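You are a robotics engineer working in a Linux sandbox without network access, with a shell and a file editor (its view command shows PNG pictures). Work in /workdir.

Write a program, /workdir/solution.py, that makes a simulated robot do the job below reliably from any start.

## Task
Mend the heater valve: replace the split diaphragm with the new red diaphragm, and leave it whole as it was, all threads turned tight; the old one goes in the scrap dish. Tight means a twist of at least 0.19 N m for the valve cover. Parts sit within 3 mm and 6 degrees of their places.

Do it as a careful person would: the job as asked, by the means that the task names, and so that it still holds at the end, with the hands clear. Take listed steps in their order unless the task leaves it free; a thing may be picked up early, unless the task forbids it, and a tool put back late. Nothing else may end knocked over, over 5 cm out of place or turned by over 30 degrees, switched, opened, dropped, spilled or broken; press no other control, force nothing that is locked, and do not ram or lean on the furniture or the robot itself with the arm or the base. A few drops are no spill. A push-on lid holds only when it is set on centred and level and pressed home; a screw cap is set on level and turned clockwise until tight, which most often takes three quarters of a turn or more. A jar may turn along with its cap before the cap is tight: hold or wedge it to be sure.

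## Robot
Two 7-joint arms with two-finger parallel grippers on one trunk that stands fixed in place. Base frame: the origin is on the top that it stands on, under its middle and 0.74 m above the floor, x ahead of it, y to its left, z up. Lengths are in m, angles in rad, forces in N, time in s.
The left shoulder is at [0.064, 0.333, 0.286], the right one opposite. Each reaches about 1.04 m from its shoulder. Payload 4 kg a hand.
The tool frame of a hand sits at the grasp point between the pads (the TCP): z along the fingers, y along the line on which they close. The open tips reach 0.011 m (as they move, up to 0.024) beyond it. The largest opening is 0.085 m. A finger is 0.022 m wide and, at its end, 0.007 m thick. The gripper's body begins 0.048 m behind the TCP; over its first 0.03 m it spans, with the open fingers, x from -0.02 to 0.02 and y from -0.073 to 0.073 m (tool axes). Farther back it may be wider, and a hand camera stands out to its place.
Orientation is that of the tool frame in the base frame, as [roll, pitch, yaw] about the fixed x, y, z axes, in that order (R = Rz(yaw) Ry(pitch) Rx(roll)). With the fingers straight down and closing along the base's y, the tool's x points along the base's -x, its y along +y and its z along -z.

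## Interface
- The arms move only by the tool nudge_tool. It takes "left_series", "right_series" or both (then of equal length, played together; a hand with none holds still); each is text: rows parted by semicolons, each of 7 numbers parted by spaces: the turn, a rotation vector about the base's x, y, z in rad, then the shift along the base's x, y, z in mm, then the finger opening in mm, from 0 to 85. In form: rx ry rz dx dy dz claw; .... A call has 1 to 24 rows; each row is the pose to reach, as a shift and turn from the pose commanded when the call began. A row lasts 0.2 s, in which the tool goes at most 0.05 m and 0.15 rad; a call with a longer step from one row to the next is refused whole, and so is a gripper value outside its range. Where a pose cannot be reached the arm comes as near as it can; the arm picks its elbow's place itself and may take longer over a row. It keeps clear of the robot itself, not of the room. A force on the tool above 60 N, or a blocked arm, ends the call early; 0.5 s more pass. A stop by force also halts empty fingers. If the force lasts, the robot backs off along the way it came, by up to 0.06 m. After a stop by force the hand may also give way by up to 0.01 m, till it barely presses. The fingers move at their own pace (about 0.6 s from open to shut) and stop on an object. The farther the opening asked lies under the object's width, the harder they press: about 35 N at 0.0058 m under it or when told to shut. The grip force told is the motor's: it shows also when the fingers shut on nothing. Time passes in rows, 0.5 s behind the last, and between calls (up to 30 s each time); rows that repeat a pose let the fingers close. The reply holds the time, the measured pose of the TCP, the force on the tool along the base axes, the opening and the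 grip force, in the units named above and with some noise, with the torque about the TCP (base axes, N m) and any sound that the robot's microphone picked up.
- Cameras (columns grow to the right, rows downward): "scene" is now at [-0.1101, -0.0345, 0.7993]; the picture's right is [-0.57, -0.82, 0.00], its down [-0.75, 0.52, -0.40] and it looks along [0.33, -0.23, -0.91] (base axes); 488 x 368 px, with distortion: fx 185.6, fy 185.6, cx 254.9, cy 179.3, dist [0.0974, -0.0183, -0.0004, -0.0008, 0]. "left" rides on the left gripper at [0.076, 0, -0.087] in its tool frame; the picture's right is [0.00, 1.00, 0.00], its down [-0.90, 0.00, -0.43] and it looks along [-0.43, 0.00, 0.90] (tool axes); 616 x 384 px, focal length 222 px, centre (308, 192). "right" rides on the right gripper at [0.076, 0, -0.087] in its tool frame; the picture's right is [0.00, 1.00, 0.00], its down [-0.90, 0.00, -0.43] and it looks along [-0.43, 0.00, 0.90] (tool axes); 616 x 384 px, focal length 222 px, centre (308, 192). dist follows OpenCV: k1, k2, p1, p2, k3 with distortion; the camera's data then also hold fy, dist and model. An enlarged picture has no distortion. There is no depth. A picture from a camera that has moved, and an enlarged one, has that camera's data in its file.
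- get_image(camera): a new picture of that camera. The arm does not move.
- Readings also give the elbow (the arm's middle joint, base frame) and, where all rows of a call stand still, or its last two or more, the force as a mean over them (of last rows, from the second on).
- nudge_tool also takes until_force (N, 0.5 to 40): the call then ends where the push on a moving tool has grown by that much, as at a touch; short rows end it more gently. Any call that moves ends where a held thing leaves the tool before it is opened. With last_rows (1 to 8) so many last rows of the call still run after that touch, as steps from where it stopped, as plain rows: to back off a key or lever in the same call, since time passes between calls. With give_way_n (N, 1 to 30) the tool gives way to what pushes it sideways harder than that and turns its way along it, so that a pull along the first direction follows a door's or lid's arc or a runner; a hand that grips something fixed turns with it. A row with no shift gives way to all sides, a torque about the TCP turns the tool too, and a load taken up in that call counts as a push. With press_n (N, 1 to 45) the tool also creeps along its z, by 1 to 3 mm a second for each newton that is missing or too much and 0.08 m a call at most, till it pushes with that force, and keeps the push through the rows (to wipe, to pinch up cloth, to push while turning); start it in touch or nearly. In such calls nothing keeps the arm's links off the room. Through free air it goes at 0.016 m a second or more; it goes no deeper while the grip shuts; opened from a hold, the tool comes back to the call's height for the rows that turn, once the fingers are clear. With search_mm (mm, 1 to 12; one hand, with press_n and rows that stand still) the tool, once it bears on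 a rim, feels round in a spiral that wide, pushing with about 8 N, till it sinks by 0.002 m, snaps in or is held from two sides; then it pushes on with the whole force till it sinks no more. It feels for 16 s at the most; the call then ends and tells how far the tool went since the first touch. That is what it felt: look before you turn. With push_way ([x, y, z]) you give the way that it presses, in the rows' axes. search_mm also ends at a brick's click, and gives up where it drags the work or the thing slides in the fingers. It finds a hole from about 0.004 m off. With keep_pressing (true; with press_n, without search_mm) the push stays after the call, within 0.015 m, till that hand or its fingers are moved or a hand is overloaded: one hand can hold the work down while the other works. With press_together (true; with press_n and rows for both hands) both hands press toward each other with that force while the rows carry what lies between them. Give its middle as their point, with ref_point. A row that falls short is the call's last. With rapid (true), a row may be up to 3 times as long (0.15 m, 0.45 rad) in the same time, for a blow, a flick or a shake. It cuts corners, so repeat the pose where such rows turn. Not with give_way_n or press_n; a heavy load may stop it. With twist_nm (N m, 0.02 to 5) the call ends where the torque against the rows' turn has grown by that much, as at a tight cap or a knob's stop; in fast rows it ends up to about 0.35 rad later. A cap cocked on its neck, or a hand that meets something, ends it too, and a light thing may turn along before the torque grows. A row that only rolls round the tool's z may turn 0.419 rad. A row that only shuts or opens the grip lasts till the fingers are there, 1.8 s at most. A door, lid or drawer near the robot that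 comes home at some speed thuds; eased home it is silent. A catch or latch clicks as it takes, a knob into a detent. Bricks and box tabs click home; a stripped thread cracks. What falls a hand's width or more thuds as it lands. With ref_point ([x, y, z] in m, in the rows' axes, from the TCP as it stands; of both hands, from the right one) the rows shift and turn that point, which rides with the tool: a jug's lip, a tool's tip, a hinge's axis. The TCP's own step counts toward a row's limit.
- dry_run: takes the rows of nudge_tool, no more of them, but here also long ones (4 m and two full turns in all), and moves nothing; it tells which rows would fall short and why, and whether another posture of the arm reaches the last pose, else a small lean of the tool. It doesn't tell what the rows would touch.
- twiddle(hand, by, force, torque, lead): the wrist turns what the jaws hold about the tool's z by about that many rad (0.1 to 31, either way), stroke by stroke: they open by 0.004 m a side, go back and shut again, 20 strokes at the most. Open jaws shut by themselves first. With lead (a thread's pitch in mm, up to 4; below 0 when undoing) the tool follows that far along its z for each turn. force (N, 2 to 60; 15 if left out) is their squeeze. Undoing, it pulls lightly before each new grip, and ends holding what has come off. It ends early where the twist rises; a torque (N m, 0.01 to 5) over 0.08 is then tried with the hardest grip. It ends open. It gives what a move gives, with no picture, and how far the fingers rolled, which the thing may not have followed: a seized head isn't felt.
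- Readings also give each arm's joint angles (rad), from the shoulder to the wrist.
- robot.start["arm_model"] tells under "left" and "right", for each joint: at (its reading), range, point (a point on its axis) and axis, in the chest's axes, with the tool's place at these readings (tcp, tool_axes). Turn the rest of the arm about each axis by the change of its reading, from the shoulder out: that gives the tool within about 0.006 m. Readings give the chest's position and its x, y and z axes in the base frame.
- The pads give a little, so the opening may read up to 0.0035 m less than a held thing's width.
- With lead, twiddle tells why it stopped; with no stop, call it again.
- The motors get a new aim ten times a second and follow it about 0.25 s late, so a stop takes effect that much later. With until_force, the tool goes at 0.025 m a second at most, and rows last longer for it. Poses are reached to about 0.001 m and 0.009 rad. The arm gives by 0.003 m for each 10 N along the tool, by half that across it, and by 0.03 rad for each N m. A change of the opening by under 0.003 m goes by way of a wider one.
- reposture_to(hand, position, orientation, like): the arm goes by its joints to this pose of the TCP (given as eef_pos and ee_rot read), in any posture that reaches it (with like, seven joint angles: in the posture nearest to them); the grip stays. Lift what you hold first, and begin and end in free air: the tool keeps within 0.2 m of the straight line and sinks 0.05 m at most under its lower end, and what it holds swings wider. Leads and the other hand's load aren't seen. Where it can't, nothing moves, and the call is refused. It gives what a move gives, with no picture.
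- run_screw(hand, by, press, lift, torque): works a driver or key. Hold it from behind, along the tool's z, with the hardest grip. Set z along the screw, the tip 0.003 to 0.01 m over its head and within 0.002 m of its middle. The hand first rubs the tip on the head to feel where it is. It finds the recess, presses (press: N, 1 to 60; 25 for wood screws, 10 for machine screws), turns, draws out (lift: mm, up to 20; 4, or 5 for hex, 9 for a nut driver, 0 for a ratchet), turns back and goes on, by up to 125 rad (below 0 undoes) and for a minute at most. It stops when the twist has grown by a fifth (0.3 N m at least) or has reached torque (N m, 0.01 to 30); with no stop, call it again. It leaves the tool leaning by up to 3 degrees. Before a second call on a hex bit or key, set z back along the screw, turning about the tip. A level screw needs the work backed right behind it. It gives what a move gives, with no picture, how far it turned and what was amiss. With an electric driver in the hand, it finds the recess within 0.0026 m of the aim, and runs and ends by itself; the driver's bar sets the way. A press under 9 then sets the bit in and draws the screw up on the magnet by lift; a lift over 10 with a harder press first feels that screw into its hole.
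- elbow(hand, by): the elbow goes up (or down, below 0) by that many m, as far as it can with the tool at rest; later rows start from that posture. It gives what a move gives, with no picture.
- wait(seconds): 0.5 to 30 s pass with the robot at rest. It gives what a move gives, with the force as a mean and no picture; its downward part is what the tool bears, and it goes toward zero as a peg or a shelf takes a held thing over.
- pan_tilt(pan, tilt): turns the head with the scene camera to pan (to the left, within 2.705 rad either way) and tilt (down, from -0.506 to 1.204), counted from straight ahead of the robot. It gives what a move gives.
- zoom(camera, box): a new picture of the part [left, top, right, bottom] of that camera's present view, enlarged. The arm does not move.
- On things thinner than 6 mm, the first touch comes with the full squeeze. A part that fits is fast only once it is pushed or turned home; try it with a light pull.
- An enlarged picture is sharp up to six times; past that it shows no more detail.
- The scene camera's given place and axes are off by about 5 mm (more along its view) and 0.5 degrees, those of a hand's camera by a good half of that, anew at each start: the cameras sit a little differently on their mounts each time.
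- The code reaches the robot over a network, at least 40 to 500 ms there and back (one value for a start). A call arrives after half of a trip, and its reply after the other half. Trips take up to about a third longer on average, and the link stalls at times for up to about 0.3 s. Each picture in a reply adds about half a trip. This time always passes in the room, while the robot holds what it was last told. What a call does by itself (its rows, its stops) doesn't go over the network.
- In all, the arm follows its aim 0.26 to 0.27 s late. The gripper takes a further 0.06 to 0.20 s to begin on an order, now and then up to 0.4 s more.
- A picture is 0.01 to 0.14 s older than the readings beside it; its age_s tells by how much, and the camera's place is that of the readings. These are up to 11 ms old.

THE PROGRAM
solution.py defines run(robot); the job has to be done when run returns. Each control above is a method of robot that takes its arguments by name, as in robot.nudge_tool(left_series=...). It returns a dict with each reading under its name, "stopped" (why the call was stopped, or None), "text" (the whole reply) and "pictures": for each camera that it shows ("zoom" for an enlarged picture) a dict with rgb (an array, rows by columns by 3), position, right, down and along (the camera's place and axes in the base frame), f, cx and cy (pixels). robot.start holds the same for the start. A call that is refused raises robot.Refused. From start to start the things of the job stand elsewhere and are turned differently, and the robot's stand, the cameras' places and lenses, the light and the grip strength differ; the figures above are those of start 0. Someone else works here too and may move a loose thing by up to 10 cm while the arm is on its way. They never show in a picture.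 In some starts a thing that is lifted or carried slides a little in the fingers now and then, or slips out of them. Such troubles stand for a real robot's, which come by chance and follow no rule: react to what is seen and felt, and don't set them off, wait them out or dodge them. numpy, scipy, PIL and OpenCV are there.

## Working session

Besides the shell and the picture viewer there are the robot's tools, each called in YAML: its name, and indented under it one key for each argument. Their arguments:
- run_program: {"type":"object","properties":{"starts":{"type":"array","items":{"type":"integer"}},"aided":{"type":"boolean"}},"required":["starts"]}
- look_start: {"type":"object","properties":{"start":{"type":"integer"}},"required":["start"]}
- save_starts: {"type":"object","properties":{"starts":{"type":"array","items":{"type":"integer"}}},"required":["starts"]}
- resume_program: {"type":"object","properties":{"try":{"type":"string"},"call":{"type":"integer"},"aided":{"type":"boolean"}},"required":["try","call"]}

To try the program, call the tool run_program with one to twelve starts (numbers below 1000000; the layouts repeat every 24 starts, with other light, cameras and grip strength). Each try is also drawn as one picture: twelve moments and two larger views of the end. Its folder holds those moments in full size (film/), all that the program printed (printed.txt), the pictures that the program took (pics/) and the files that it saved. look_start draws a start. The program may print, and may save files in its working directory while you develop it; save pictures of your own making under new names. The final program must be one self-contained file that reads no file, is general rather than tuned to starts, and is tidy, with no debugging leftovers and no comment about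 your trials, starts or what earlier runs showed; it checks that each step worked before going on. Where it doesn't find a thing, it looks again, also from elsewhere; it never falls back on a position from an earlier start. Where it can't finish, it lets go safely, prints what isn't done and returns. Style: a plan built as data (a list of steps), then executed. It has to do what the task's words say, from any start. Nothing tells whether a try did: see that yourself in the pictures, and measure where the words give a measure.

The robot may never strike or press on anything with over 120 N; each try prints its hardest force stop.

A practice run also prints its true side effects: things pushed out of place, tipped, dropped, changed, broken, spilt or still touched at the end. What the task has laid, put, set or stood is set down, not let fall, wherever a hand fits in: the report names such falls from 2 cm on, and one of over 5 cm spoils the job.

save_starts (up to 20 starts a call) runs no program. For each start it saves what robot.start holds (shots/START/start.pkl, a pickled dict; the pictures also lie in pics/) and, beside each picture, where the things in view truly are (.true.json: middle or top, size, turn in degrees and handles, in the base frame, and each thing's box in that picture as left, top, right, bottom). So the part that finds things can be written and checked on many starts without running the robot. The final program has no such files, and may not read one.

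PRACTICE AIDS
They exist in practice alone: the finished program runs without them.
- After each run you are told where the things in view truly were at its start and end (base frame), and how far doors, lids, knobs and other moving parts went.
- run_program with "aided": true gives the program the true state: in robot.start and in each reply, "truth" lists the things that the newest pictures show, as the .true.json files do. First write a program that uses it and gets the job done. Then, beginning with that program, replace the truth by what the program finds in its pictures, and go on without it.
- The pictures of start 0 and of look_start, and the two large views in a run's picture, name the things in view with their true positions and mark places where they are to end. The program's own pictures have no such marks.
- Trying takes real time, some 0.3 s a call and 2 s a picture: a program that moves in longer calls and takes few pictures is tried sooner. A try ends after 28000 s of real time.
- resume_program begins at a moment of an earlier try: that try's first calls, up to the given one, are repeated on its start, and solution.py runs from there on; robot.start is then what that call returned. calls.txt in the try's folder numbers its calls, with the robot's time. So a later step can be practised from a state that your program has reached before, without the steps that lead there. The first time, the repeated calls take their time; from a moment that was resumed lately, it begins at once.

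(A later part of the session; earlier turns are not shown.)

View /tmp/m.png

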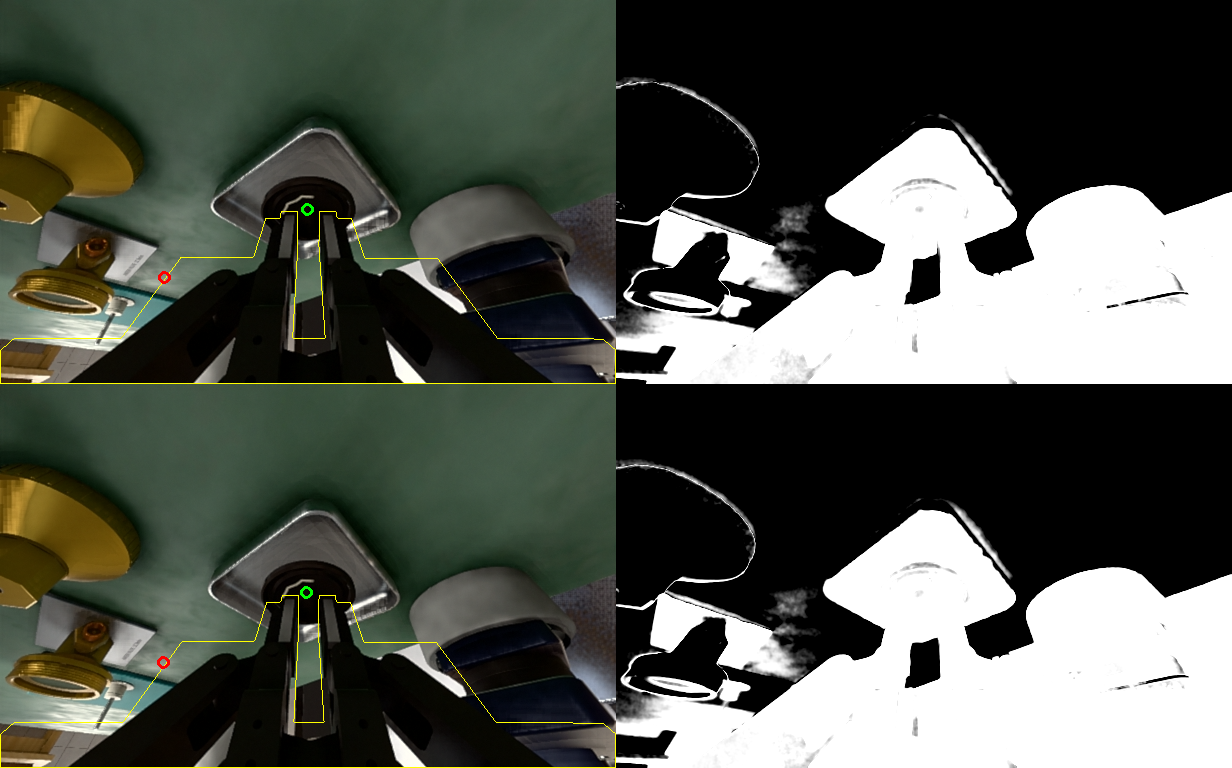

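```bash
cd /workdir && ls && cat build.sh && cat src/10_parts.py
```

```text
build.sh
dev
mont.py
pics
runs
shots
show_starts.py
solution.py
src
start0
#!/bin/bash
# build.sh [dev]
cd /workdir; cat src/[0-9]*.py > solution.py; [ "$1" = dev ] && cat dev/hooks.py >> solution.py
python -c "import ast;ast.parse(open('solution.py').read())"; wc -l solution.py

# ---------------------------------------------------------------- the things

# A round part, measured from the middle of its foot.
#   edges: circles at which a shade ends, as (shade, radius, height on the side that faces the
#          camera, height on the far side, +1 if the shade lies inside and -1 if outside)
#   posts: upright cylinders (radius, bottom, top) that make it up; the last one is gripped
#   seat:  height of its foot in the valve;  bite: height down to which the pads may reach
Part = namedtuple("Part", "name edges posts seat bite", defaults=(None, None))
UNSEEN = np.nan

COVER = Part("valve cover", (("yellow", 0.0378, 0.0012, 0.0141, 1), ("light", 0.0035, 0.0545, 0.0545, -1)),
             ((0.0375, 0.0, 0.014), (0.026, 0.014, 0.031), (0.0155, 0.031, 0.054)), 0.045, 0.036)
PIN = Part("push pin", (("white", 0.01845, 0.0027, 0.0027, 1),),
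           ((0.0185, 0.0, 0.003), (0.0105, 0.003, 0.019), (0.003, 0.019, 0.056)), 0.053, 0.023)
NEW = Part("red diaphragm", (("red", 0.028, 0.0024, 0.005, 1),),
           ((0.028, 0.0, 0.005), (0.007, 0.005, 0.018)), 0.050, 0.0075)
OLD = NEW._replace(name="split diaphragm", edges=(("black", *NEW.edges[0][1:]),))

# The shut valve is known by its cover, the open one by its rim and what lies within.
SHUT = Part("valve", (("yellow", 0.0378, UNSEEN, 0.0594, 1),), ((0.0375, 0.0, 0.076), (0.0155, 0.076, 0.099)))
WHOLE = SHUT._replace(edges=(("yellow", 0.0378, 0.046, 0.0594, 1), ("yellow", 0.003, UNSEEN, 0.1076, -1)))
RIM = ("brass", 0.0332, UNSEEN, 0.056, 1)
EMPTY = Part("valve", (RIM, ("brass", 0.02165, 0.051, 0.051, -1)), ((0.035, 0.0, 0.05), (0.007, 0.05, 0.068)))
WORN = EMPTY._replace(edges=(RIM, ("brass", 0.02845, 0.0546, 0.0549, -1)))
MENDED = EMPTY._replace(edges=(RIM, ("brass", 0.029, 0.0562, 0.0545, -1)))
DISH = Part("scrap dish", None, ((0.072, 0.0, 0.02),))

# The things that have the shade of a part.
LOOKALIKES = {PIN.name: ("valve", DISH.name), COVER.name: ("valve",)}

SURFACES = {"table": 0.0, "mat": 0.008}
PLATE_RADIUS, PLATE_HEIGHT, RIM_HEIGHT = 0.075, 0.035, 0.056
THREAD_LENGTH, THREAD_PITCH = 0.005, 0.002
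DISH_SIDE, DISH_FLOOR = 0.11, 0.004

# The leaflet stands on a foot and leans back.  Its drawings (across, up the slope, radius)
# have the colours of the real parts.
LEAFLET_WIDTH, LEAFLET_DEPTH, LEAFLET_SLOPE, LEAFLET_LEAN = 0.42, 0.193, 0.305, np.pi / 6
LEAFLET_DRAWINGS = np.array([[0.134, 0.064, 0.03], [0.0, 0.082, 0.022], [-0.135, 0.082, 0.012],
                             [0.0, 0.229, 0.008], [-0.128, 0.195, 0.008]])
LEAFLET_BLANKS = np.array([[u, s] for u in (-0.195, -0.066, 0.06, 0.195) for s in (0.012, 0.14, 0.19, 0.235)])
FACE = turn_by([-LEAFLET_LEAN, 0, 0])


def leaflet_distance(leaflet, points):
    """Distance of points from the leaflet, whose pose is the middle of its front edge."""
    u, v, z = np.moveaxis((points - leaflet[0]) @ leaflet[1], -1, 0)
    front = z * np.sin(LEAFLET_LEAN) - v * np.cos(LEAFLET_LEAN)
    top = LEAFLET_SLOPE * np.cos(LEAFLET_LEAN)
    section = np.maximum(np.maximum(front, -v), np.maximum(v - LEAFLET_DEPTH, z - top))
    side = np.abs(u) - LEAFLET_WIDTH / 2
    return np.hypot(np.maximum(section, 0), np.maximum(side, 0)) + np.minimum(np.maximum(section, side), 0)


def height_of(part):
    return part.posts[-1][2]


def boxes_of(posts):
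    return np.array([[[-radius, -radius, bottom], [radius, radius, top]] for radius, bottom, top in posts])


def tip_reach(opening):
    """How far the fingertips stand out beyond the TCP."""
    return 0.0235 - 0.0125 * (opening / 0.085) ** 2


def finger_boxes(opening):
    """Boxes in the tool frame that enclose what the camera sees of its own gripper."""
    half, reach = opening / 2, tip_reach(opening)
    one = np.array([[[-0.012, half - 0.001, -0.05], [0.012, half + 0.0085, reach + 0.0005]],
                    [[-0.012, half, -0.05], [0.012, half + 0.016, reach - 0.007]],
                    [[-0.02, half, -0.08], [0.02, 0.04 + 0.9 * half, reach - 0.046]]])
    return np.vstack([one, np.sort(one * [1, -1, 1], axis=1), [[[-0.04, -0.075, -0.08], [0.018, 0.075, -0.05]]]])


def hidden(eye, points, screens):
    """Which points are screened from the eye; each named screen is a pose with boxes in it."""
    found = np.zeros(points.shape[:-1], bool)
    for (origin, axes), boxes in screens.values():
        start = (eye - origin) @ axes
        slowness = 1 / (np.moveaxis((points - eye) @ axes, -1, 0) + 1e-12)
        for low, high in boxes:
            enter, leave = 0.0, 0.995
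            for k in range(3):
                a, b = (low[k] - start[k]) * slowness[k], (high[k] - start[k]) * slowness[k]
                enter, leave = np.maximum(enter, np.minimum(a, b)), np.minimum(leave, np.maximum(a, b))
            found |= enter < leave
    return found
```

```bash
cd /workdir && cat src/20_vision.py
```

```text
# ---------------------------------------------------------------- seeing

CELL = 0.004
GRID = np.stack(np.meshgrid(np.arange(-0.25, 0.9, CELL), np.arange(-0.85, 0.85, CELL), [0.0],
                            indexing="ij"), -1)[:, :, 0]
ROUND = heading(np.linspace(0, TURN, 96, endpoint=False))
EDGE_NOISE = 0.0004
TABLE_HUE, STEEL_HUE = (-0.245, -0.155), (0.0, 0.0)


def above(value, limit, softness):
    return np.clip(0.5 + (value - limit) / (2 * softness), 0, 1)


def hues_of(rgb):
    """The hue of each pixel, as the logarithms of red and of blue over green, and its brightness."""
    smooth = cv2.GaussianBlur(rgb, (0, 0), 0.8) + 4
    return np.log(smooth[..., 0] / smooth[..., 1]), np.log(smooth[..., 2] / smooth[..., 1]), smooth.max(-1)


def white_balance(views, hue):
    """The gains of red, green and blue that bring the surface of about this hue to just that hue."""
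    red, blue, light = hues_of(np.vstack([view.rgb for view in views]))
    red, blue = red - hue[0], blue - hue[1]
    chosen = (np.abs(red + blue) < 0.18) & (np.abs(red - blue) < 0.5) & (light > 40) & (light < 235)
    return np.exp([-np.median(red[chosen]), 0, -np.median(blue[chosen])]) if chosen.sum() > 2000 else np.ones(3)


def shades_of(rgb):
    """How far each pixel belongs to each kind of surface, from 0 to 1."""
    red, blue, light = hues_of(rgb)
    lit, dark = above(light, 22, 6), np.clip(0.4 * np.percentile(light, 70), 18, 60)
    green = lit * above(-red - blue, 0.2, 0.06) * above(-red, 0.07, 0.04)
    warm = lit * above(red - blue, 0.65, 0.15) * above(red, 0.03, 0.06)
    teal = above(blue - red, 0.42, 0.1)
    grey = (1 - green) * (1 - warm)
    reddish = above(red, 0.62, 0.15)
    return {"green": green, "table": green * (1 - teal), "mat": green * teal, "warm": warm, "grey": grey,
            "red": warm * reddish, "brass": warm * (1 - reddish), "light": np.log(light),
            "yellow": above(light, 14, 4) * above(-blue, 0.42, 0.14) * (1 - reddish),
            "white": (1 - warm) * above(red, -0.07, 0.035) * above(light, 60, 12),
            "black": (1 - green) * above(np.log(dark), np.log(light), 0.25)}


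def sample(image, pixels):
    flat = pixels.reshape(-1, 2) - 0.5
    return ndimage.map_coordinates(image, flat.T[::-1], order=1, mode="nearest").reshape(pixels.shape[:-1])


def shifted(pose, motion):
    """The pose, shifted by the first three numbers and turned by the last three, in its own axes."""
    return compose(pose, (motion[:3], turn_by(motion[3:])))


class View:
    """A picture with its camera.  The gains take out the camera's colour cast, and the mount tells
    how it truly sits, as a small motion."""

    def __init__(self, picture, gains, mount, screens):
        self.rgb = (picture["rgb"] * gains).astype(np.float32)
        self.shades = shades_of(self.rgb)
        self.told = (np.array(picture["position"]),
                     np.array([picture["right"], picture["down"], picture["along"]]).T)
        self.focal, self.centre = picture["f"], np.array([picture["cx"], picture["cy"]])
        self.mount, self.screens = mount, screens

    @property
    def camera(self):
        return shifted(self.told, self.mount)

    def project(self, points, mount=None):
        """Pixels of points, and the size of a pixel there."""
        place, axes = self.camera if mount is None else shifted(self.told, mount)
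        local = (points - place) @ axes
        size = np.maximum(local[..., 2], 1e-6) / self.focal
        return self.centre + local[..., :2] / size[..., None], size

    def sees(self, points, screens=None):
        pixels = self.project(points)[0]
        inside = ((pixels > 3) & (pixels < np.array(self.rgb.shape[1::-1]) - 3)).all(-1)
        inside[inside] = ~hidden(self.camera[0], points[inside], {**self.screens, **(screens or {})})
        return inside

    def shade_at(self, shade, points):
        """The shade at the points, zero where they are not seen, and where they are seen."""
        seen = self.sees(points)
        values = np.zeros(seen.shape, np.float32)
        values[seen] = sample(self.shades[shade], self.project(points[seen])[0])
        return values, seen.astype(np.float32)

    def outline(self, part, pose, reach):
        """Looks for the part's edges within reach of where this pose puts them."""
        eye = (self.camera[0] - pose[0]) @ pose[1]
        local, outward, shades = [], [], []
        for shade, radius, near, far, sign in part.edges:
            height = np.where(ROUND @ eye > radius, near, far)
            chosen = np.isfinite(height) & (np.arange(len(ROUND)) % (1 if radius > 0.01 else 4) == 0)
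            local.append((radius * ROUND + height[:, None] * UP)[chosen])
            outward.append(sign * ROUND[chosen])
            shades += [shade] * chosen.sum()
        local, outward = np.vstack(local), np.vstack(outward)
        seen = self.sees(pose[0] + local @ pose[1].T, {part.name: (pose, boxes_of(part.posts[-1:]))})
        local, outward, shades = local[seen], outward[seen], np.array(shades)[seen]
        if not seen.any():
            return Outline(local, outward[:, :2], outward[:, :2], 0)

        pixels, size = self.project(pose[0] + local @ pose[1].T)
        along, out = (self.project(pose[0] + (local + 1e-5 * way) @ pose[1].T)[0] - pixels
                      for way in (np.cross(UP, outward), outward))
        normals = unit(along[:, ::-1] * [1, -1])
        normals *= np.sign(dot(normals, out))[:, None]
        span, band = int(reach / size.mean()) + 2, int(np.clip(0.0008 / size.mean(), 2, 5))
        steps = np.arange(-span - 2 * band, span + 2 * band + 1.0)
        lines = pixels[:, None] + steps[:, None] * normals[:, None]
        values = sum(sample(self.shades[shade], lines) * (shades == shade)[:, None] for shade in set(shades))
        mean = ndimage.uniform_filter1d(values, 2 * band - 1)
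        middle = np.arange(2 * band, len(steps) - 2 * band)
        fall = mean[:, middle - band] - mean[:, middle + band]
        best = middle[np.argmax(fall - 0.2 * np.abs(steps[middle]) / span, 1)]
        rows = np.arange(len(best))
        found = fall[rows, best - middle[0]] > 0.5

        # The edge lies where the colour is half way from the inner one to the outer one.
        close = lines[rows[:, None], best[:, None] + np.arange(-2 * band, 2 * band + 1)]
        colours = np.stack([sample(self.rgb[..., k], close) for k in range(3)], -1)
        inner, outer = colours[:, :band].mean(1), colours[:, -band:].mean(1)
        contrast = (inner - outer)[:, None]
        share = dot(colours[:, band:-band] - outer[:, None], contrast) / (dot(contrast, contrast) + 1)
        offsets = steps[best] - band - 0.5 + np.clip(share, 0, 1).sum(1)
        places = pixels + offsets[:, None] * normals
        return Outline(local[found], places[found], normals[found], len(found))

    def misfit(self, outline, pose, mount=None):
        """How far, in m, the edges found lie from where this pose puts them."""
        pixels, size = self.project(pose[0] + outline.local @ pose[1].T, mount)
        return dot(pixels - outline.pixels, outline.normals) * size


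# Edge points found: on the part, in the picture, their normals, and how many points were in sight.
Outline = namedtuple("Outline", "local pixels normals sought")


def solve(errors, first):
    """Finds the numbers, each expected near zero within one, that leave the least errors."""
    def residuals(numbers):
        scaled = errors(numbers) / EDGE_NOISE
        return np.concatenate([np.sign(scaled) * np.sqrt(np.log1p(scaled ** 2)), numbers])
    return least_squares(residuals, first, max_nfev=25).x


def agreement(part, view, pose):
    """The share of the part's edges that the picture shows where this pose puts it."""
    outline = view.outline(part, pose, 0.001)
    return (np.abs(view.misfit(outline, pose)) < 0.0007).sum() / max(outline.sought, 20)


def fit(part, views, frame, slack, within=None, reaches=(0.007, 0.004, 0.002, 0.001)):
    """Fits the part to its edges by moving a frame, in which it lies, by about slack (six numbers).
    Gives its pose and how well the pictures agree with that."""
    def pose_at(numbers):
        moved = shifted(frame, numbers * slack)
        return moved if within is None else compose(moved, within)

    numbers = np.zeros(6)
    for reach in reaches:
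        outlines = [view.outline(part, pose_at(numbers), reach) for view in views]
        numbers = solve(lambda x: np.concatenate([view.misfit(outline, pose_at(x))
                                                  for view, outline in zip(views, outlines)]), numbers)
    pose = pose_at(numbers)
    return pose, min(agreement(part, view, pose) for view in views)


def flats_of(view, top):
    """The yaw of the narrowest grip on the cover's eight-sided boss, which lies midway between the
    directions of the edges that are seen round its top."""
    ticks = np.arange(-0.02, 0.02, 0.00025)
    offsets = np.stack(np.meshgrid(ticks, ticks, [0.0], indexing="ij"), -1)[:, :, 0]
    light = sample(view.shades["light"], view.project(top + offsets)[0])
    across, along = (ndimage.gaussian_filter(light, 1.5, order) for order in ((1, 0), (0, 1)))
    slope = across + 1j * along
    outward = np.cos(np.angle(slope) - np.arctan2(offsets[..., 1], offsets[..., 0])) ** 2 > 0.8
    chosen = outward & (np.abs(length(offsets) - 0.016) < 0.0022) & view.sees(top + offsets)
    return float(np.angle(-(np.abs(slope) * np.exp(8j * np.angle(slope)))[chosen].sum()) / 8)


def calibrate(views, valve):
    """Finds how the camera sits on the hand, from views of the whole valve standing still."""
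    slack = np.array([0.003] * 3 + [0.006] * 3 + [0.02] * 2)
    poses = [fit(WHOLE, [view], fit(SHUT, [view], valve, FREE)[0], FREE, reaches=(0.002, 0.001))[0] for view in views]
    outlines = [view.outline(WHOLE, pose, 0.001) for view, pose in zip(views, poses)]

    def pose_at(numbers):
        return valve[0] + np.append(numbers[6:] * slack[6:], 0), valve[1]

    def errors(numbers):
        return np.concatenate([view.misfit(outline, pose_at(numbers), numbers[:6] * slack[:6])
                               for view, outline in zip(views, outlines)])

    rough = least_squares(lambda x: np.append(errors(x) / EDGE_NOISE, x), np.zeros(8), loss="soft_l1").x
    numbers = solve(errors, rough)
    return numbers[:6] * slack[:6], pose_at(numbers), float(np.median(np.abs(errors(numbers))))


SLIDING = np.array([0.02, 0.02, 0.0, 0.0, 0.0, 0.0])
FREE = np.array([0.02, 0.02, 0.01, 0.0, 0.0, 0.0])
TUMBLING = np.array([0.02, 0.02, 0.01, 0.2, 0.2, 0.0])
SLIPPING = np.array([0.004, 0.0005, 0.004, 0.0, 0.06, 0.0])


def matches(views, shade, height, patterns):
    """For each place on the table, how well the shade at this height fits the best of the patterns,
    in the mean of the views that show it.  A pattern is a list of (mask, weight)."""
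    maps = [view.shade_at(shade, GRID + height * UP) for view in views]
    best = 0
    for pattern in patterns:
        total = count = 0
        for values, seen in maps:
            score, shown = 0, True
            for mask, weight in pattern:
                kernel = (mask / mask.sum()).astype(np.float32)
                amount, share = (cv2.filter2D(layer, -1, kernel, borderType=cv2.BORDER_CONSTANT)
                                 for layer in (values, seen))
                score = score + weight * amount / np.maximum(share, 0.01)
                shown = shown & (share > 0.5)
            total, count = total + shown * score, count + shown
        best = np.maximum(best, total / np.maximum(count, 1))
    return best


PATCH = np.stack(np.meshgrid(*[np.arange(-24, 25) * CELL] * 2, indexing="ij"), -1)


def peaks(score, least):
    """The places where the score peaks above this value, as (score, place)."""
    tops = (score == ndimage.maximum_filter(score, 11)) & (score > least)
    return list(zip(score[tops], GRID[tops]))


def spot_part(views, part, feet, least):
    """Likely places of the part's foot, at any of these heights, as (score, place)."""
    distance, (shade, radius, _, top, _) = length(PATCH), part.edges[0]
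    around = (distance > radius + 0.005) & (distance < radius + 0.015)
    pattern = [(distance < radius - 0.002, 1.0), (around, -1.0)]
    if RIM in part.edges:
        pattern = [(np.abs(distance - 0.031) < 0.003, 1.2), (distance < 0.017, -0.8), (around, -0.5)]
    return [(score, place + foot * UP) for foot in feet
            for score, place in peaks(matches(views, shade, foot + top - 0.002, [pattern]), least)]


def spot_dish(views):
    """Likely places of the dish: a grey square with the table all round."""
    sides = [np.abs(PATCH @ turn_by(yaw * UP)[:2, :2]).max(-1) - DISH_SIDE / 2
             for yaw in np.arange(0, TURN / 4, TURN / 32)]
    patterns = [[(side < -0.002, 1.0), ((side > 0.004) & (side < 0.016), -1.0)] for side in sides]
    return peaks(matches(views, "grey", 0.015, patterns), 0.55)


def climb(scores, guesses, moves, steps, kept):
    """Improves the best guesses by moves of these sizes in turn; gives the very best, and its score."""
    for step in steps:
        guesses = np.unique(guesses.round(6), axis=0)
        guesses = (guesses[np.argsort(-scores(guesses))[:kept], None] + step * moves).reshape(-1, moves.shape[1])
    final = scores(guesses)
    return guesses[np.argmax(final)], final.max()


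def overlap(shade, view, place, cell):
    """Gives a function that tells how well solids cover the shade that the view shows round the place,
    from 0 to 1.  A solid is given by the corner points of each of its posts."""
    ticks = np.arange(-0.06, 0.06, cell)
    right, down, _ = view.camera[1].T
    values, seen = view.shade_at(shade, place + ticks[:, None, None] * down + ticks[:, None] * right)
    pixel, size = view.project(place)

    def scores(solids):
        corners = np.clip(((view.project(solids)[0] - pixel) * size - ticks[0]) / cell, -500, 500)
        drawn = np.zeros((len(solids), *seen.shape), np.uint8)
        for canvas, posts in zip(drawn, (16 * corners).astype(np.int32)):
            for post in posts:
                cv2.fillConvexPoly(canvas, cv2.convexHull(post), 1, shift=4)
        both, covered = (drawn.reshape(len(solids), -1) @ layer.ravel() for layer in (values, seen))
        return both / (covered + values.sum() - both + 1)

    return scores


def fit_solid(part, views, place):
    """Finds, by its silhouettes, a part that may lie any way up near the place.  It is likelier to rest
    on a surface that is seen round it, and upright.  Gives its pose and a score up to 1."""
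    middle = height_of(part) / 3 * UP
    rings = np.array([np.vstack([radius * ROUND[::6] + z * UP for z in ends]) for radius, *ends in part.posts]) - middle
    moves = np.vstack([np.zeros(6), np.eye(6), -np.eye(6)]) * [1, 1, 1, 40, 40, 40]
    mat = np.mean([view.shade_at("mat", place * [1, 1, 0] + 0.04 * ROUND)[0] for view in views])
    floors = [height for height, near in zip(SURFACES.values(), (mat < 0.6, mat > 0.15)) if near]

    def improve(starts, cell, steps):
        """Climbs from each start, which is a place for the middle and an axis; gives the best first."""
        tests = [overlap(part.edges[0][0], view, starts[0][:3], cell) for view in views]

        def scores(guesses):
            solids = guesses[:, None, None, :3] + np.einsum("nij,pkj->npki", tipped_to(guesses[:, 3:]), rings)
            afloat = np.abs(solids[..., 2].min((1, 2))[:, None] - floors).min(1)
            return (np.mean([test(solids) for test in tests], 0)
                    - 10 * np.clip(afloat - 0.001, 0, 0.01) + 0.015 * (unit(guesses[:, 3:])[:, 2] > 0.97))

        return sorted((climb(scores, start[None], moves, steps, 1) for start in starts), key=lambda end: -end[1])

    axes = [UP, -UP] + [np.sin(tilt) * heading(yaw) + np.cos(tilt) * UP
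                        for tilt in (0.9, 1.8, 2.6) for yaw in np.arange(0, TURN - 0.3, 0.75 / np.sin(tilt))]
    rough = improve([np.append(place + middle, axis) for axis in axes], 0.002, np.repeat([0.006, 0.003], 5))
    best, score = improve([guess for guess, _ in rough[:10]], 0.001, np.repeat([0.0015, 0.0007], 7))[0]
    axes = tipped_to(best[3:])
    return (best[:3] - axes @ middle, axes), score


def find_leaflet(views):
    """Finds the leaflet by its drawings, its paper and the table before it; None if none is seen."""
    def on_face(places):
        return np.insert(places, 1, 0, axis=-1) @ FACE.T

    drawn = on_face((LEAFLET_DRAWINGS[:, None, :2] + LEAFLET_DRAWINGS[:, None, 2:] * ROUND[::16, :2]).reshape(-1, 2))
    edge = np.linspace(-0.2, 0.2, 11)[:, None] * [1, 0, 0]
    samples = [("warm", drawn), ("grey", on_face(LEAFLET_BLANKS)), ("green", edge - [0, 0.012, 0]),
               ("grey", edge + on_face(np.array([0, 0.012])))]

    def scores(places):
        axes = turn_by(places[:, 2:] * UP)
        total = 1
        for shade, local in samples:
            points = places[:, None] * [1, 1, 0] + np.einsum("nij,kj->nki", axes, local)
            hits = sights = 0
            for view in views:
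                before = dot(view.camera[0] - points[:, 0], axes @ FACE[:, 1]) < 0
                values, seen = view.shade_at(shade, points)
                hits, sights = hits + before * values.sum(1), sights + before * seen.sum(1)
            total = total * hits / (sights + 0.15 * len(local))
        return total

    guesses = [np.zeros((1, 3))]
    yaws = np.linspace(0, TURN, 60, endpoint=False)
    for view in views:
        _, _, stats, centres = cv2.connectedComponentsWithStats((view.shades["warm"] > 0.5).astype(np.uint8))
        place, axes = view.camera
        for index in 1 + np.argsort(-stats[1:, cv2.CC_STAT_AREA])[:6]:
            ray = axes @ np.append((centres[index] - view.centre) / view.focal, 1)
            for drawing in on_face(LEAFLET_DRAWINGS[:, :2]):
                point = place + ray * (drawing[2] - place[2]) / min(ray[2], -0.05)
                guesses.append((point - turn_by(yaws[:, None] * UP) @ drawing) * [1, 1, 0] + yaws[:, None] * UP)
    moves = np.stack(np.meshgrid(*[[-1, 0, 1]] * 3), -1).reshape(-1, 3) * [1, 1, 5]
    best, score = climb(scores, np.vstack(guesses), moves, (0.012, 0.008, 0.004, 0.002), 40)
    return (best * [1, 1, 0], turn_by(best[2] * UP)) if score > 0.35 else None
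```

```bash
cd /workdir && cat src/00_head.py src/40_arm.py
```

```text
"""Mend the heater valve: open it, swap the diaphragm, and close it tight again.

One hand does the work and sees with its own camera.  Lengths are in m, angles in rad.
A pose is a pair (point, axes): a place, and a 3 x 3 matrix with the axes as its columns.
"""
from collections import namedtuple
from contextlib import suppress
from itertools import product

import cv2
import numpy as np
from scipy import ndimage
from scipy.optimize import least_squares
from scipy.spatial.transform import Rotation, Slerp

UP = np.array([0.0, 0.0, 1.0])
TURN = 2 * np.pi


class Trouble(Exception):
    """A step did not work out; it may be tried again."""


# ---------------------------------------------------------------- geometry

def length(v):
    return np.linalg.norm(v, axis=-1)


def unit(v):
    return v / np.maximum(length(v), 1e-12)[..., None]


def dot(a, b):
    return (a * b).sum(-1)


def wrap(angle, period=TURN):
    return (angle + period / 2) % period - period / 2


def heading(yaw):
    """Level unit vectors that point along yaw."""
    return np.stack([np.cos(yaw), np.sin(yaw), 0 * np.asarray(yaw)], -1)


def turn_by(vector):
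    return Rotation.from_rotvec(vector).as_matrix()


def turn_of(axes):
    return Rotation.from_matrix(axes).as_rotvec()


def tipped_to(axis):
    """The least turn that takes the vertical to this axis."""
    normal = np.cross(UP, axis) + [1e-9, 0.0, 0.0]
    return turn_by(unit(normal) * np.arctan2(length(normal), axis[..., 2])[..., None])


def tilt_of(axis):
    return float(np.arccos(np.clip(axis[2], -1, 1)))


def compose(a, b):
    return a[0] + (a[1] @ b[0][..., None])[..., 0], a[1] @ b[1]


def invert(pose):
    return -pose[1].T @ pose[0], pose[1].T


def raised(pose, by):
    return pose[0] + by * UP, pose[1]


def hand_axes(yaw, lean):
    """Tool axes with a level closing line, the camera on the side of yaw, and the wrist
    leaning toward that side by lean."""
    yaw, lean = np.broadcast_arrays(yaw, lean)
    side, c, s = heading(yaw), np.cos(lean)[..., None], np.sin(lean)[..., None]
    x, z = c * side - s * UP, -s * side - c * UP
    return np.stack([x, np.cross(z, x), z], -1)


def yaw_and_lean(axes):
    yaw = np.arctan2(axes[..., 0, 1], -axes[..., 1, 1])
    return yaw, np.arctan2(-dot(axes[..., 2], heading(yaw)), -axes[..., 2, 2])

# ---------------------------------------------------------------- the arm and its room

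# Balls (x, y, z, radius in the tool frame) that enclose the hand and the wrist.
HAND_BALLS = np.array([
    [0, -0.048, -0.035, 0.020], [0, 0.048, -0.035, 0.020],
    [0, -0.048, -0.065, 0.026], [0, 0.048, -0.065, 0.026],
    [0, 0, -0.085, 0.045], [0, 0, -0.130, 0.046], [-0.052, 0, -0.085, 0.030],
    [0.080, -0.010, -0.085, 0.025], [0.080, 0.010, -0.085, 0.025],
    [0.055, -0.028, -0.150, 0.028], [0.055, 0.028, -0.150, 0.028],
    [0, 0, -0.180, 0.048], [0, 0, -0.240, 0.052], [0, 0, -0.310, 0.062]])
# The camera mast between the arms, as upright posts (x, y, radius, bottom, top).
MAST = [(0.0, 0.0, 0.055, 0.0, 0.12), (0.04, 0.0, 0.04, 0.05, 0.12), (-0.07, 0.0, 0.045, 0.05, 0.14),
        (-0.01, 0.0, 0.035, 0.0, 0.40), (-0.05, 0.0, 0.06, 0.40, 0.90)]
LINK_RADIUS, CLEARANCE = 0.055, 0.012
PARK_RADIUS, PARK_HEIGHT = 0.35, 0.38
DETOURS = (np.array([[0.0, 0.0], [0.05, 0.0], [0.1, 0.0]]), 0.1 * ROUND[::12, :2], 0.2 * ROUND[::12, :2])
ROW_SHIFT, ROW_TURN = 0.04, 0.125
ARM_GIVE = 0.00033
WIDE_OPEN, SHUT_TIGHT = 0.085, 0.0
ORIGIN = (np.zeros(3), np.eye(3))


def strides_along(points, axes, step):
    """How many rows each stride from one pose to the next needs, with rows of this length."""
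    spins = length(turn_of(axes[1:] @ axes[:-1].transpose(0, 2, 1)))
    return np.maximum(length(np.diff(points, axis=0)) / step, spins / ROW_TURN) + 1e-6


class Room:
    """What the arm must keep off: upright posts, the leaflet and the table."""

    def __init__(self):
        self.fixed = list(MAST)
        self.things = {}
        self.leaflet = None

    def distance(self, points, skip=()):
        posts = np.array(self.fixed + [post for name, own in self.things.items()
                                       if name not in skip for post in own])
        x, y, z = (points[..., k, None] for k in range(3))
        across = np.sqrt((x - posts[:, 0]) ** 2 + (y - posts[:, 1]) ** 2) - posts[:, 2]
        along = np.maximum(z - posts[:, 4], posts[:, 3] - z)
        outside = np.sqrt(np.maximum(across, 0) ** 2 + np.maximum(along, 0) ** 2)
        nearest = (outside + np.minimum(np.maximum(across, along), 0)).min(-1)
        if self.leaflet is not None:
            nearest = np.minimum(nearest, leaflet_distance(self.leaflet, points) - 0.008)
        return nearest

    def screens(self):
        """What hides the table from a camera."""
        boxes = np.array([[[x - 0.9 * r, y - 0.9 * r, bottom], [x + 0.9 * r, y + 0.9 * r, top]]
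                          for x, y, r, bottom, top in self.fixed])
        screens = {"robot": (ORIGIN, boxes)}
        if self.leaflet is not None:
            half = LEAFLET_WIDTH / 2 + 0.012
            screens["leaflet"] = ((self.leaflet[0], self.leaflet[1] @ FACE),
                                  [[[-half, 0, -0.01], [half, 0.01, LEAFLET_SLOPE + 0.012]]])
            screens["its foot"] = (self.leaflet, [[[-half, -0.008, -0.01], [half, LEAFLET_DEPTH + 0.01, 0.005]]])
        return screens


class Arm:
    """One arm: its readings, its commanded pose, what it holds, and what poses suit it."""

    def __init__(self, robot, hand, room):
        self.robot, self.hand, self.room = robot, hand, room
        model = robot.start["arm_model"][hand]
        joints = np.array(model["point"]) + robot.start["chest position"]
        self.shoulder = np.array([*joints[0, :2], joints[1, 2]])
        self.upper = length(joints[3] - joints[1])
        self.fore = length(joints[5] - joints[3])
        self.wrist = length(np.array(model["tcp"]) - model["point"][5])
        self.roll_sign = np.sign(np.array(model["axis"][6]) @ np.array(model["tool_axes"])[:, 2])
        room.fixed += [(*self.shoulder[:2], 0.050, 0.0, 0.20), (*self.shoulder[:2], 0.068, 0.20, 0.35)]
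        self.reply = robot.start
        self.aim = self.pose
        self.park_bearing = 0.7 * self.bearing(self.aim[0])[1]
        self.opening = WIDE_OPEN
        self.held = self.in_hand = self.held_width = self.lost = None
        self.gains, self.mount = np.ones(3), np.zeros(6)
        self.gains *= white_balance([self.view(robot.start["pictures"][hand])], TABLE_HUE)
        self.first_view = self.view(robot.start["pictures"][hand])
        self.camera = compose(invert(self.pose), self.first_view.told)

    # -- readings

    def read(self, name):
        return np.array(self.reply[f"{self.hand}_{name}"])

    @property
    def pose(self):
        return self.read("eef_pos"), Rotation.from_euler("xyz", self.read("ee_rot")).as_matrix()

    @property
    def width(self):
        return float(self.read("grip_width"))

    @property
    def force(self):
        return self.read("wrist_force")

    @property
    def foot(self):
        """Where the foot of the held part is."""
        return compose(self.pose, self.in_hand)[0]

    @property
    def sag(self):
        """How far the held part could slide down and still be in the fingers."""
        top = self.in_hand[0] + height_of(self.held) * self.in_hand[1][:, 2]
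        return max(tip_reach(self.held_width) - top[2], 0.004)

    @property
    def carry_height(self):
        return self.sag + 0.014

    def is_at(self, pose, within):
        """Whether the tool, out to a span from its TCP, is at this pose."""
        point, axes = self.pose
        return max(length(point - pose[0]), 0.14 * length(turn_of(axes.T @ pose[1]))) < within

    def twist_about(self, point):
        """The torque on the hand about the vertical through this point."""
        return float((self.read("moment") + np.cross(self.pose[0] - point, self.force))[2])

    # -- pictures

    def own_screens(self, pose):
        screens = {"fingers": (pose, finger_boxes(self.width))}
        if self.held:
            screens[self.held.name] = compose(pose, self.in_hand), boxes_of(self.held.posts)
        return screens

    def view(self, picture):
        return View(picture, self.gains, self.mount, {**self.room.screens(), **self.own_screens(self.pose)})

    def look(self):
        return self.view(self.robot.get_image(camera=self.hand)["pictures"][self.hand])

    def pixels_of(self, points):
        """Where points given in the tool frame lie in the camera's picture."""
        local = (points - self.camera[0]) @ self.camera[1]
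        return self.first_view.centre + self.first_view.focal * local[..., :2] / np.maximum(local[..., 2:], 1e-6)

    def zoom(self, points):
        """An enlarged picture that takes in these points."""
        size = np.array(self.first_view.rgb.shape[1::-1])
        pixels = self.pixels_of((points - self.pose[0]) @ self.pose[1])
        low, high = pixels.min(0), pixels.max(0)
        half = size * np.clip(((high - low) / size).max(), 1 / 6, 0.9) / 2
        middle = np.clip((low + high) / 2, half, size - half)
        box = [int(value) for value in (*(middle - half), *(middle + half))]
        return self.view(self.robot.zoom(camera=self.hand, box=box)["pictures"]["zoom"])

    def sight(self, points, axes, targets):
        """For each tool pose, which of the targets its camera sees."""
        local = np.einsum("nkj,nji->nki", targets - points[:, None], axes)
        pixels, size = self.pixels_of(local), np.array(self.first_view.rgb.shape[1::-1])
        return ((pixels > 20) & (pixels < size - 20)).all(-1) & ~hidden(self.camera[0], local, self.own_screens(ORIGIN))

    # -- judging poses

    def bearing(self, points):
        """Distance and direction of points from the arm's foot."""
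        offset = points[..., :2] - self.shoulder[:2]
        return length(offset), np.arctan2(offset[..., 1], offset[..., 0])

    def over(self, radius, bearing, height):
        return self.shoulder * [1, 1, 0] + np.expand_dims(radius, -1) * heading(bearing) + np.multiply.outer(height, UP)

    def parked(self, roll):
        """A pose high over the table and drawn back, with the hand turned by roll."""
        return self.over(PARK_RADIUS, self.park_bearing, PARK_HEIGHT), hand_axes(self.park_bearing + roll, 0.0)

    def strain(self, points, axes, skip=(), opening=None):
        """For each tool pose: 0 if it is easy to reach, elbow up, and clear of everything;
        about 1 where a joint's limit or an obstacle is met."""
        z = axes[..., 2] + 0 * points
        wrist = points - self.wrist * z
        offset = wrist - self.shoulder
        span, level = length(offset), length(offset[..., :2])
        out = unit(offset * [1, 1, 0])
        across = np.cross(UP, out)
        bend = np.arccos(np.clip((self.upper ** 2 + span ** 2 - self.fore ** 2) / (2 * self.upper * span), -1, 1))
        rise = np.arctan2(offset[..., 2], level) + bend
        elbow = self.shoulder + self.upper * (np.cos(rise)[..., None] * out + np.sin(rise)[..., None] * UP)
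        forearm = unit(wrist - elbow)
        hinge = unit(np.cross(forearm, z))
        flex, twist, roll = np.arccos(np.clip([dot(forearm, z), dot(hinge, across), -dot(hinge, axes[..., 1])], -1, 1))

        links = np.stack([elbow, (elbow + wrist) / 2, (self.shoulder + 2 * elbow) / 3], -2)
        gap = np.minimum(self.hand_gap(points, axes, skip, opening),
                         self.room.distance(links, skip).min(-1) - LINK_RADIUS)
        if self.room.leaflet is not None:
            # Behind a leaning hand the elbow may swing out and down by as much.
            for way in (-1, 1):
                swing = way * length(z[..., :2])[..., None] * across - (1 + z[..., 2:]) * UP
                swung = elbow + self.upper * np.sin(bend)[..., None] * swing
                links = np.stack([swung, (swung + wrist) / 2], -2)
                gap = np.minimum(gap, leaflet_distance(self.room.leaflet, links).min(-1) - LINK_RADIUS)

        excess = [(0.260 - span) / 0.016, (span - 0.705) / 0.025, (0.15 - level) / 0.06, (-0.5 - out[..., 0]) / 0.3,
                  (0.35 - flex) / 0.25, (flex - 1.8) / 0.2, (twist - 1.7) / 0.5, (roll - 2.45) / 0.45,
                  1 - gap / CLEARANCE]
        return np.maximum(excess, 0).max(0)

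    def hand_gap(self, points, axes, skip, opening):
        """For each tool pose, how far the hand and what it holds keep from the obstacles and the table."""
        half = (self.width if opening is None else opening) / 2 + 0.006
        balls = np.vstack([HAND_BALLS, [[0, -half, 0.006, 0.013], [0, half, 0.006, 0.013]]])
        if self.held:
            rim = self.held.posts[0][0] * ROUND[::12] - max(self.sag - 0.008, 0) * UP
            balls = np.vstack([balls, np.insert(self.in_hand[0] + rim @ self.in_hand[1].T, 3, 0.002, axis=1)])
        centres = points[..., None, :] + np.einsum("...ij,kj->...ki", axes, balls[:, :3])
        over_table = centres[..., :len(HAND_BALLS), 2] - HAND_BALLS[:, 3] + 0.006
        return np.minimum((self.room.distance(centres, skip) - balls[:, 3]).min(-1), over_table.min(-1))

    def roll_at(self, points, axes):
        """The hand's yaw, counted from straight away from the arm's foot."""
        return wrap(yaw_and_lean(axes)[0] - self.bearing(points)[1])

    @property
    def roll(self):
        """The same for the commanded pose, on the side that the last joint is wound to."""
        wound = -self.roll_sign * self.read("joint angles")[6]
        return wound + wrap(self.roll_at(*self.aim) - wound)

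    # -- moving

    def play(self, poses, opening=None, **options):
        """Runs through the poses, a row each; tells why the arm stopped early, if it did."""
        if opening is not None:
            self.opening = min(opening, WIDE_OPEN)
        for first in range(0, len(poses), 24):
            part = poses[first:first + 24]
            rows = [[*turn_of(axes @ self.aim[1].T), *(1000 * (point - self.aim[0])), 1000 * self.opening]
                    for point, axes in part]
            series = ";".join(" ".join(f"{value:.4f}" for value in row) for row in rows)
            self.reply = self.robot.nudge_tool(**{self.hand + "_series": series}, **options)
            self.aim = self.pose if self.reply["stopped"] or "search_mm" in options else part[-1]
            if "press_n" in options and not self.reply["stopped"]:
                # Pressing has sunk the commanded pose below the tool by as much as the arm gives.
                self.aim = raised(self.aim, self.pose[0][2] - ARM_GIVE * self.force[2] - self.aim[0][2])
            if self.held and (self.width < 0.7 * self.held_width or "left the tool" in str(self.reply["stopped"])):
                self.lost, self.held = self.held, None
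                raise Trouble(f"the {self.lost.name} slipped out of the fingers")
            if self.reply["stopped"]:
                return self.reply["stopped"]
        return None

    def line(self, goal, step=ROW_SHIFT):
        """The rows of a straight move to the goal."""
        shift, spin = goal[0] - self.aim[0], turn_of(goal[1] @ self.aim[1].T)
        count = int(max(1, np.ceil(length(shift) / step), np.ceil(length(spin) / ROW_TURN)))
        return [(self.aim[0] + shift * k / count, turn_by(spin * k / count) @ self.aim[1])
                for k in range(1, count + 1)]

    def move(self, goal, step=ROW_SHIFT, opening=None, **options):
        return self.play(self.line(goal, step), opening, **options)

    def rise_to(self, height, step=ROW_SHIFT):
        self.move(raised(self.aim, max(height - self.aim[0][2], 0)), step)

    def unwind(self):
        """Close to its foot the arm may wind up its shoulder joints; turns them back, high in free air."""
        if abs(self.read("joint angles")[2]) > 1.25:
            self.rise_to(PARK_HEIGHT)
            point, axes = self.parked(0.0)
            self.reply = self.robot.reposture_to(hand=self.hand, position=point.tolist(),
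                                                 orientation=Rotation.from_matrix(axes).as_euler("xyz").tolist(),
                                                 like=[-self.park_bearing, 0.1, 0.0, 1.5, 0.0, 1.5, 0.0])
            self.aim = self.pose

    def rest(self, **options):
        """Plays rows that stand still, which also gives the force as a mean."""
        self.play([self.aim] * 4, **options)

    def fingers(self, opening):
        self.play([self.aim] * 2, opening)

    def route(self, goal, bulge, opening):
        """A way that swings round the arm's foot, bulging outward and sideways, at heights that keep it
        clear, and low with a load.  Gives its cost and its poses."""
        ends = []
        for pose, roll in ((self.aim, self.roll), (goal, self.roll_at(*goal))):
            yaw, lean = yaw_and_lean(pose[1])
            askew = turn_of(hand_axes(yaw, lean).T @ pose[1])
            ends.append(np.array([*self.bearing(pose[0]), roll, lean, *askew]))
        path = np.linspace(*ends, 41)
        path[:, :2] += np.outer(np.sin(np.linspace(0, np.pi, len(path))), bulge / [1, PARK_RADIUS])
        track = self.over(path[:, 0], path[:, 1], 0.0)
        axes = hand_axes(path[:, 1] + path[:, 2], path[:, 3]) @ turn_by(path[:, 4:])
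        strides = strides_along(track, axes, ROW_SHIFT) * ROW_SHIFT

        first, last = self.aim[0][2], goal[0][2]
        lowest = min(first, last)
        if self.held:
            lowest = min(lowest, self.carry_height - min((axes @ self.in_hand[0])[:, 2]))
        heights = np.sort(np.append(np.arange(lowest, 0.45, 0.012), (first, last)))
        points = track[:, None] + heights[:, None] * UP
        toll = 2 + 300 * self.strain(points, axes[:, None], opening=opening) ** 2 + heights * (25 if self.held else -1)
        climb = np.cumsum(toll * np.gradient(heights), 1)
        level = np.searchsorted(heights, first)
        total, came_from = np.abs(climb[0] - climb[0, level]), [np.full(len(heights), level)]
        for k, stride in enumerate(strides, 1):
            options = total + stride * toll[k] + np.abs(climb[k, :, None] - climb[k])
            total = options.min(1)
            came_from.append(options.argmin(1))

        level = np.searchsorted(heights, last)
        cost, cells = total[level], []
        for k in reversed(range(len(path))):
            way = 1 if came_from[k][level] > level else -1
            cells += [(k, index) for index in range(level, came_from[k][level] + way, way)]
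            level = came_from[k][level]
        stations, levels = np.array(cells[::-1]).T
        return cost, points[stations, levels], axes[stations]

    def way_to(self, goal, opening):
        """The poses of the best way to the goal; None if none is clear."""
        ways = []
        for bulges in DETOURS:
            ways += [self.route(goal, bulge, opening) for bulge in bulges]
            _, points, axes = min(ways, key=lambda way: way[0])
            strain = self.strain(points, axes, opening=opening)
            excess = strain.max() - max(strain[0], strain[-1])
            if excess < 0.5:
                break
        return (points, axes) if excess < 1 else None

    def travel(self, goal, opening=None):
        """Goes to the goal by a way that is clear."""
        if not self.is_at(self.aim, 0.004):
            self.aim = self.pose
        way = self.way_to(goal, max(self.width, opening or 0))
        if way is None:
            raise Trouble("there is no clear way")
        points, axes = way
        rows = np.append(0, np.cumsum(strides_along(points, axes, 0.015 if self.held else 0.025)))
        marks = np.interp(np.linspace(0, rows[-1], int(rows[-1]) + 2)[1:], rows, np.arange(len(rows)))
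        between = Slerp(np.arange(len(axes)), Rotation.from_matrix(axes))(marks).as_matrix()
        places = np.stack([np.interp(marks, np.arange(len(points)), values) for values in points.T], -1)
        stopped = self.play(list(zip(places, between)), opening)
        if not stopped and not self.is_at(goal, 0.0016):
            self.aim = self.pose
            stopped = self.move(goal)
        if stopped or not self.is_at(goal, 0.006):
            self.aim = self.pose
            raise Trouble(f"the arm did not get there ({stopped})")

    def settle(self, point):
        """Corrects the commanded pose till the hand stands right over the point."""
        for _ in range(3):
            error = (point - self.pose[0]) * [1, 1, 0]
            if length(error) < 0.0006:
                break
            self.move((self.aim[0] + 0.7 * error, self.aim[1]))
```

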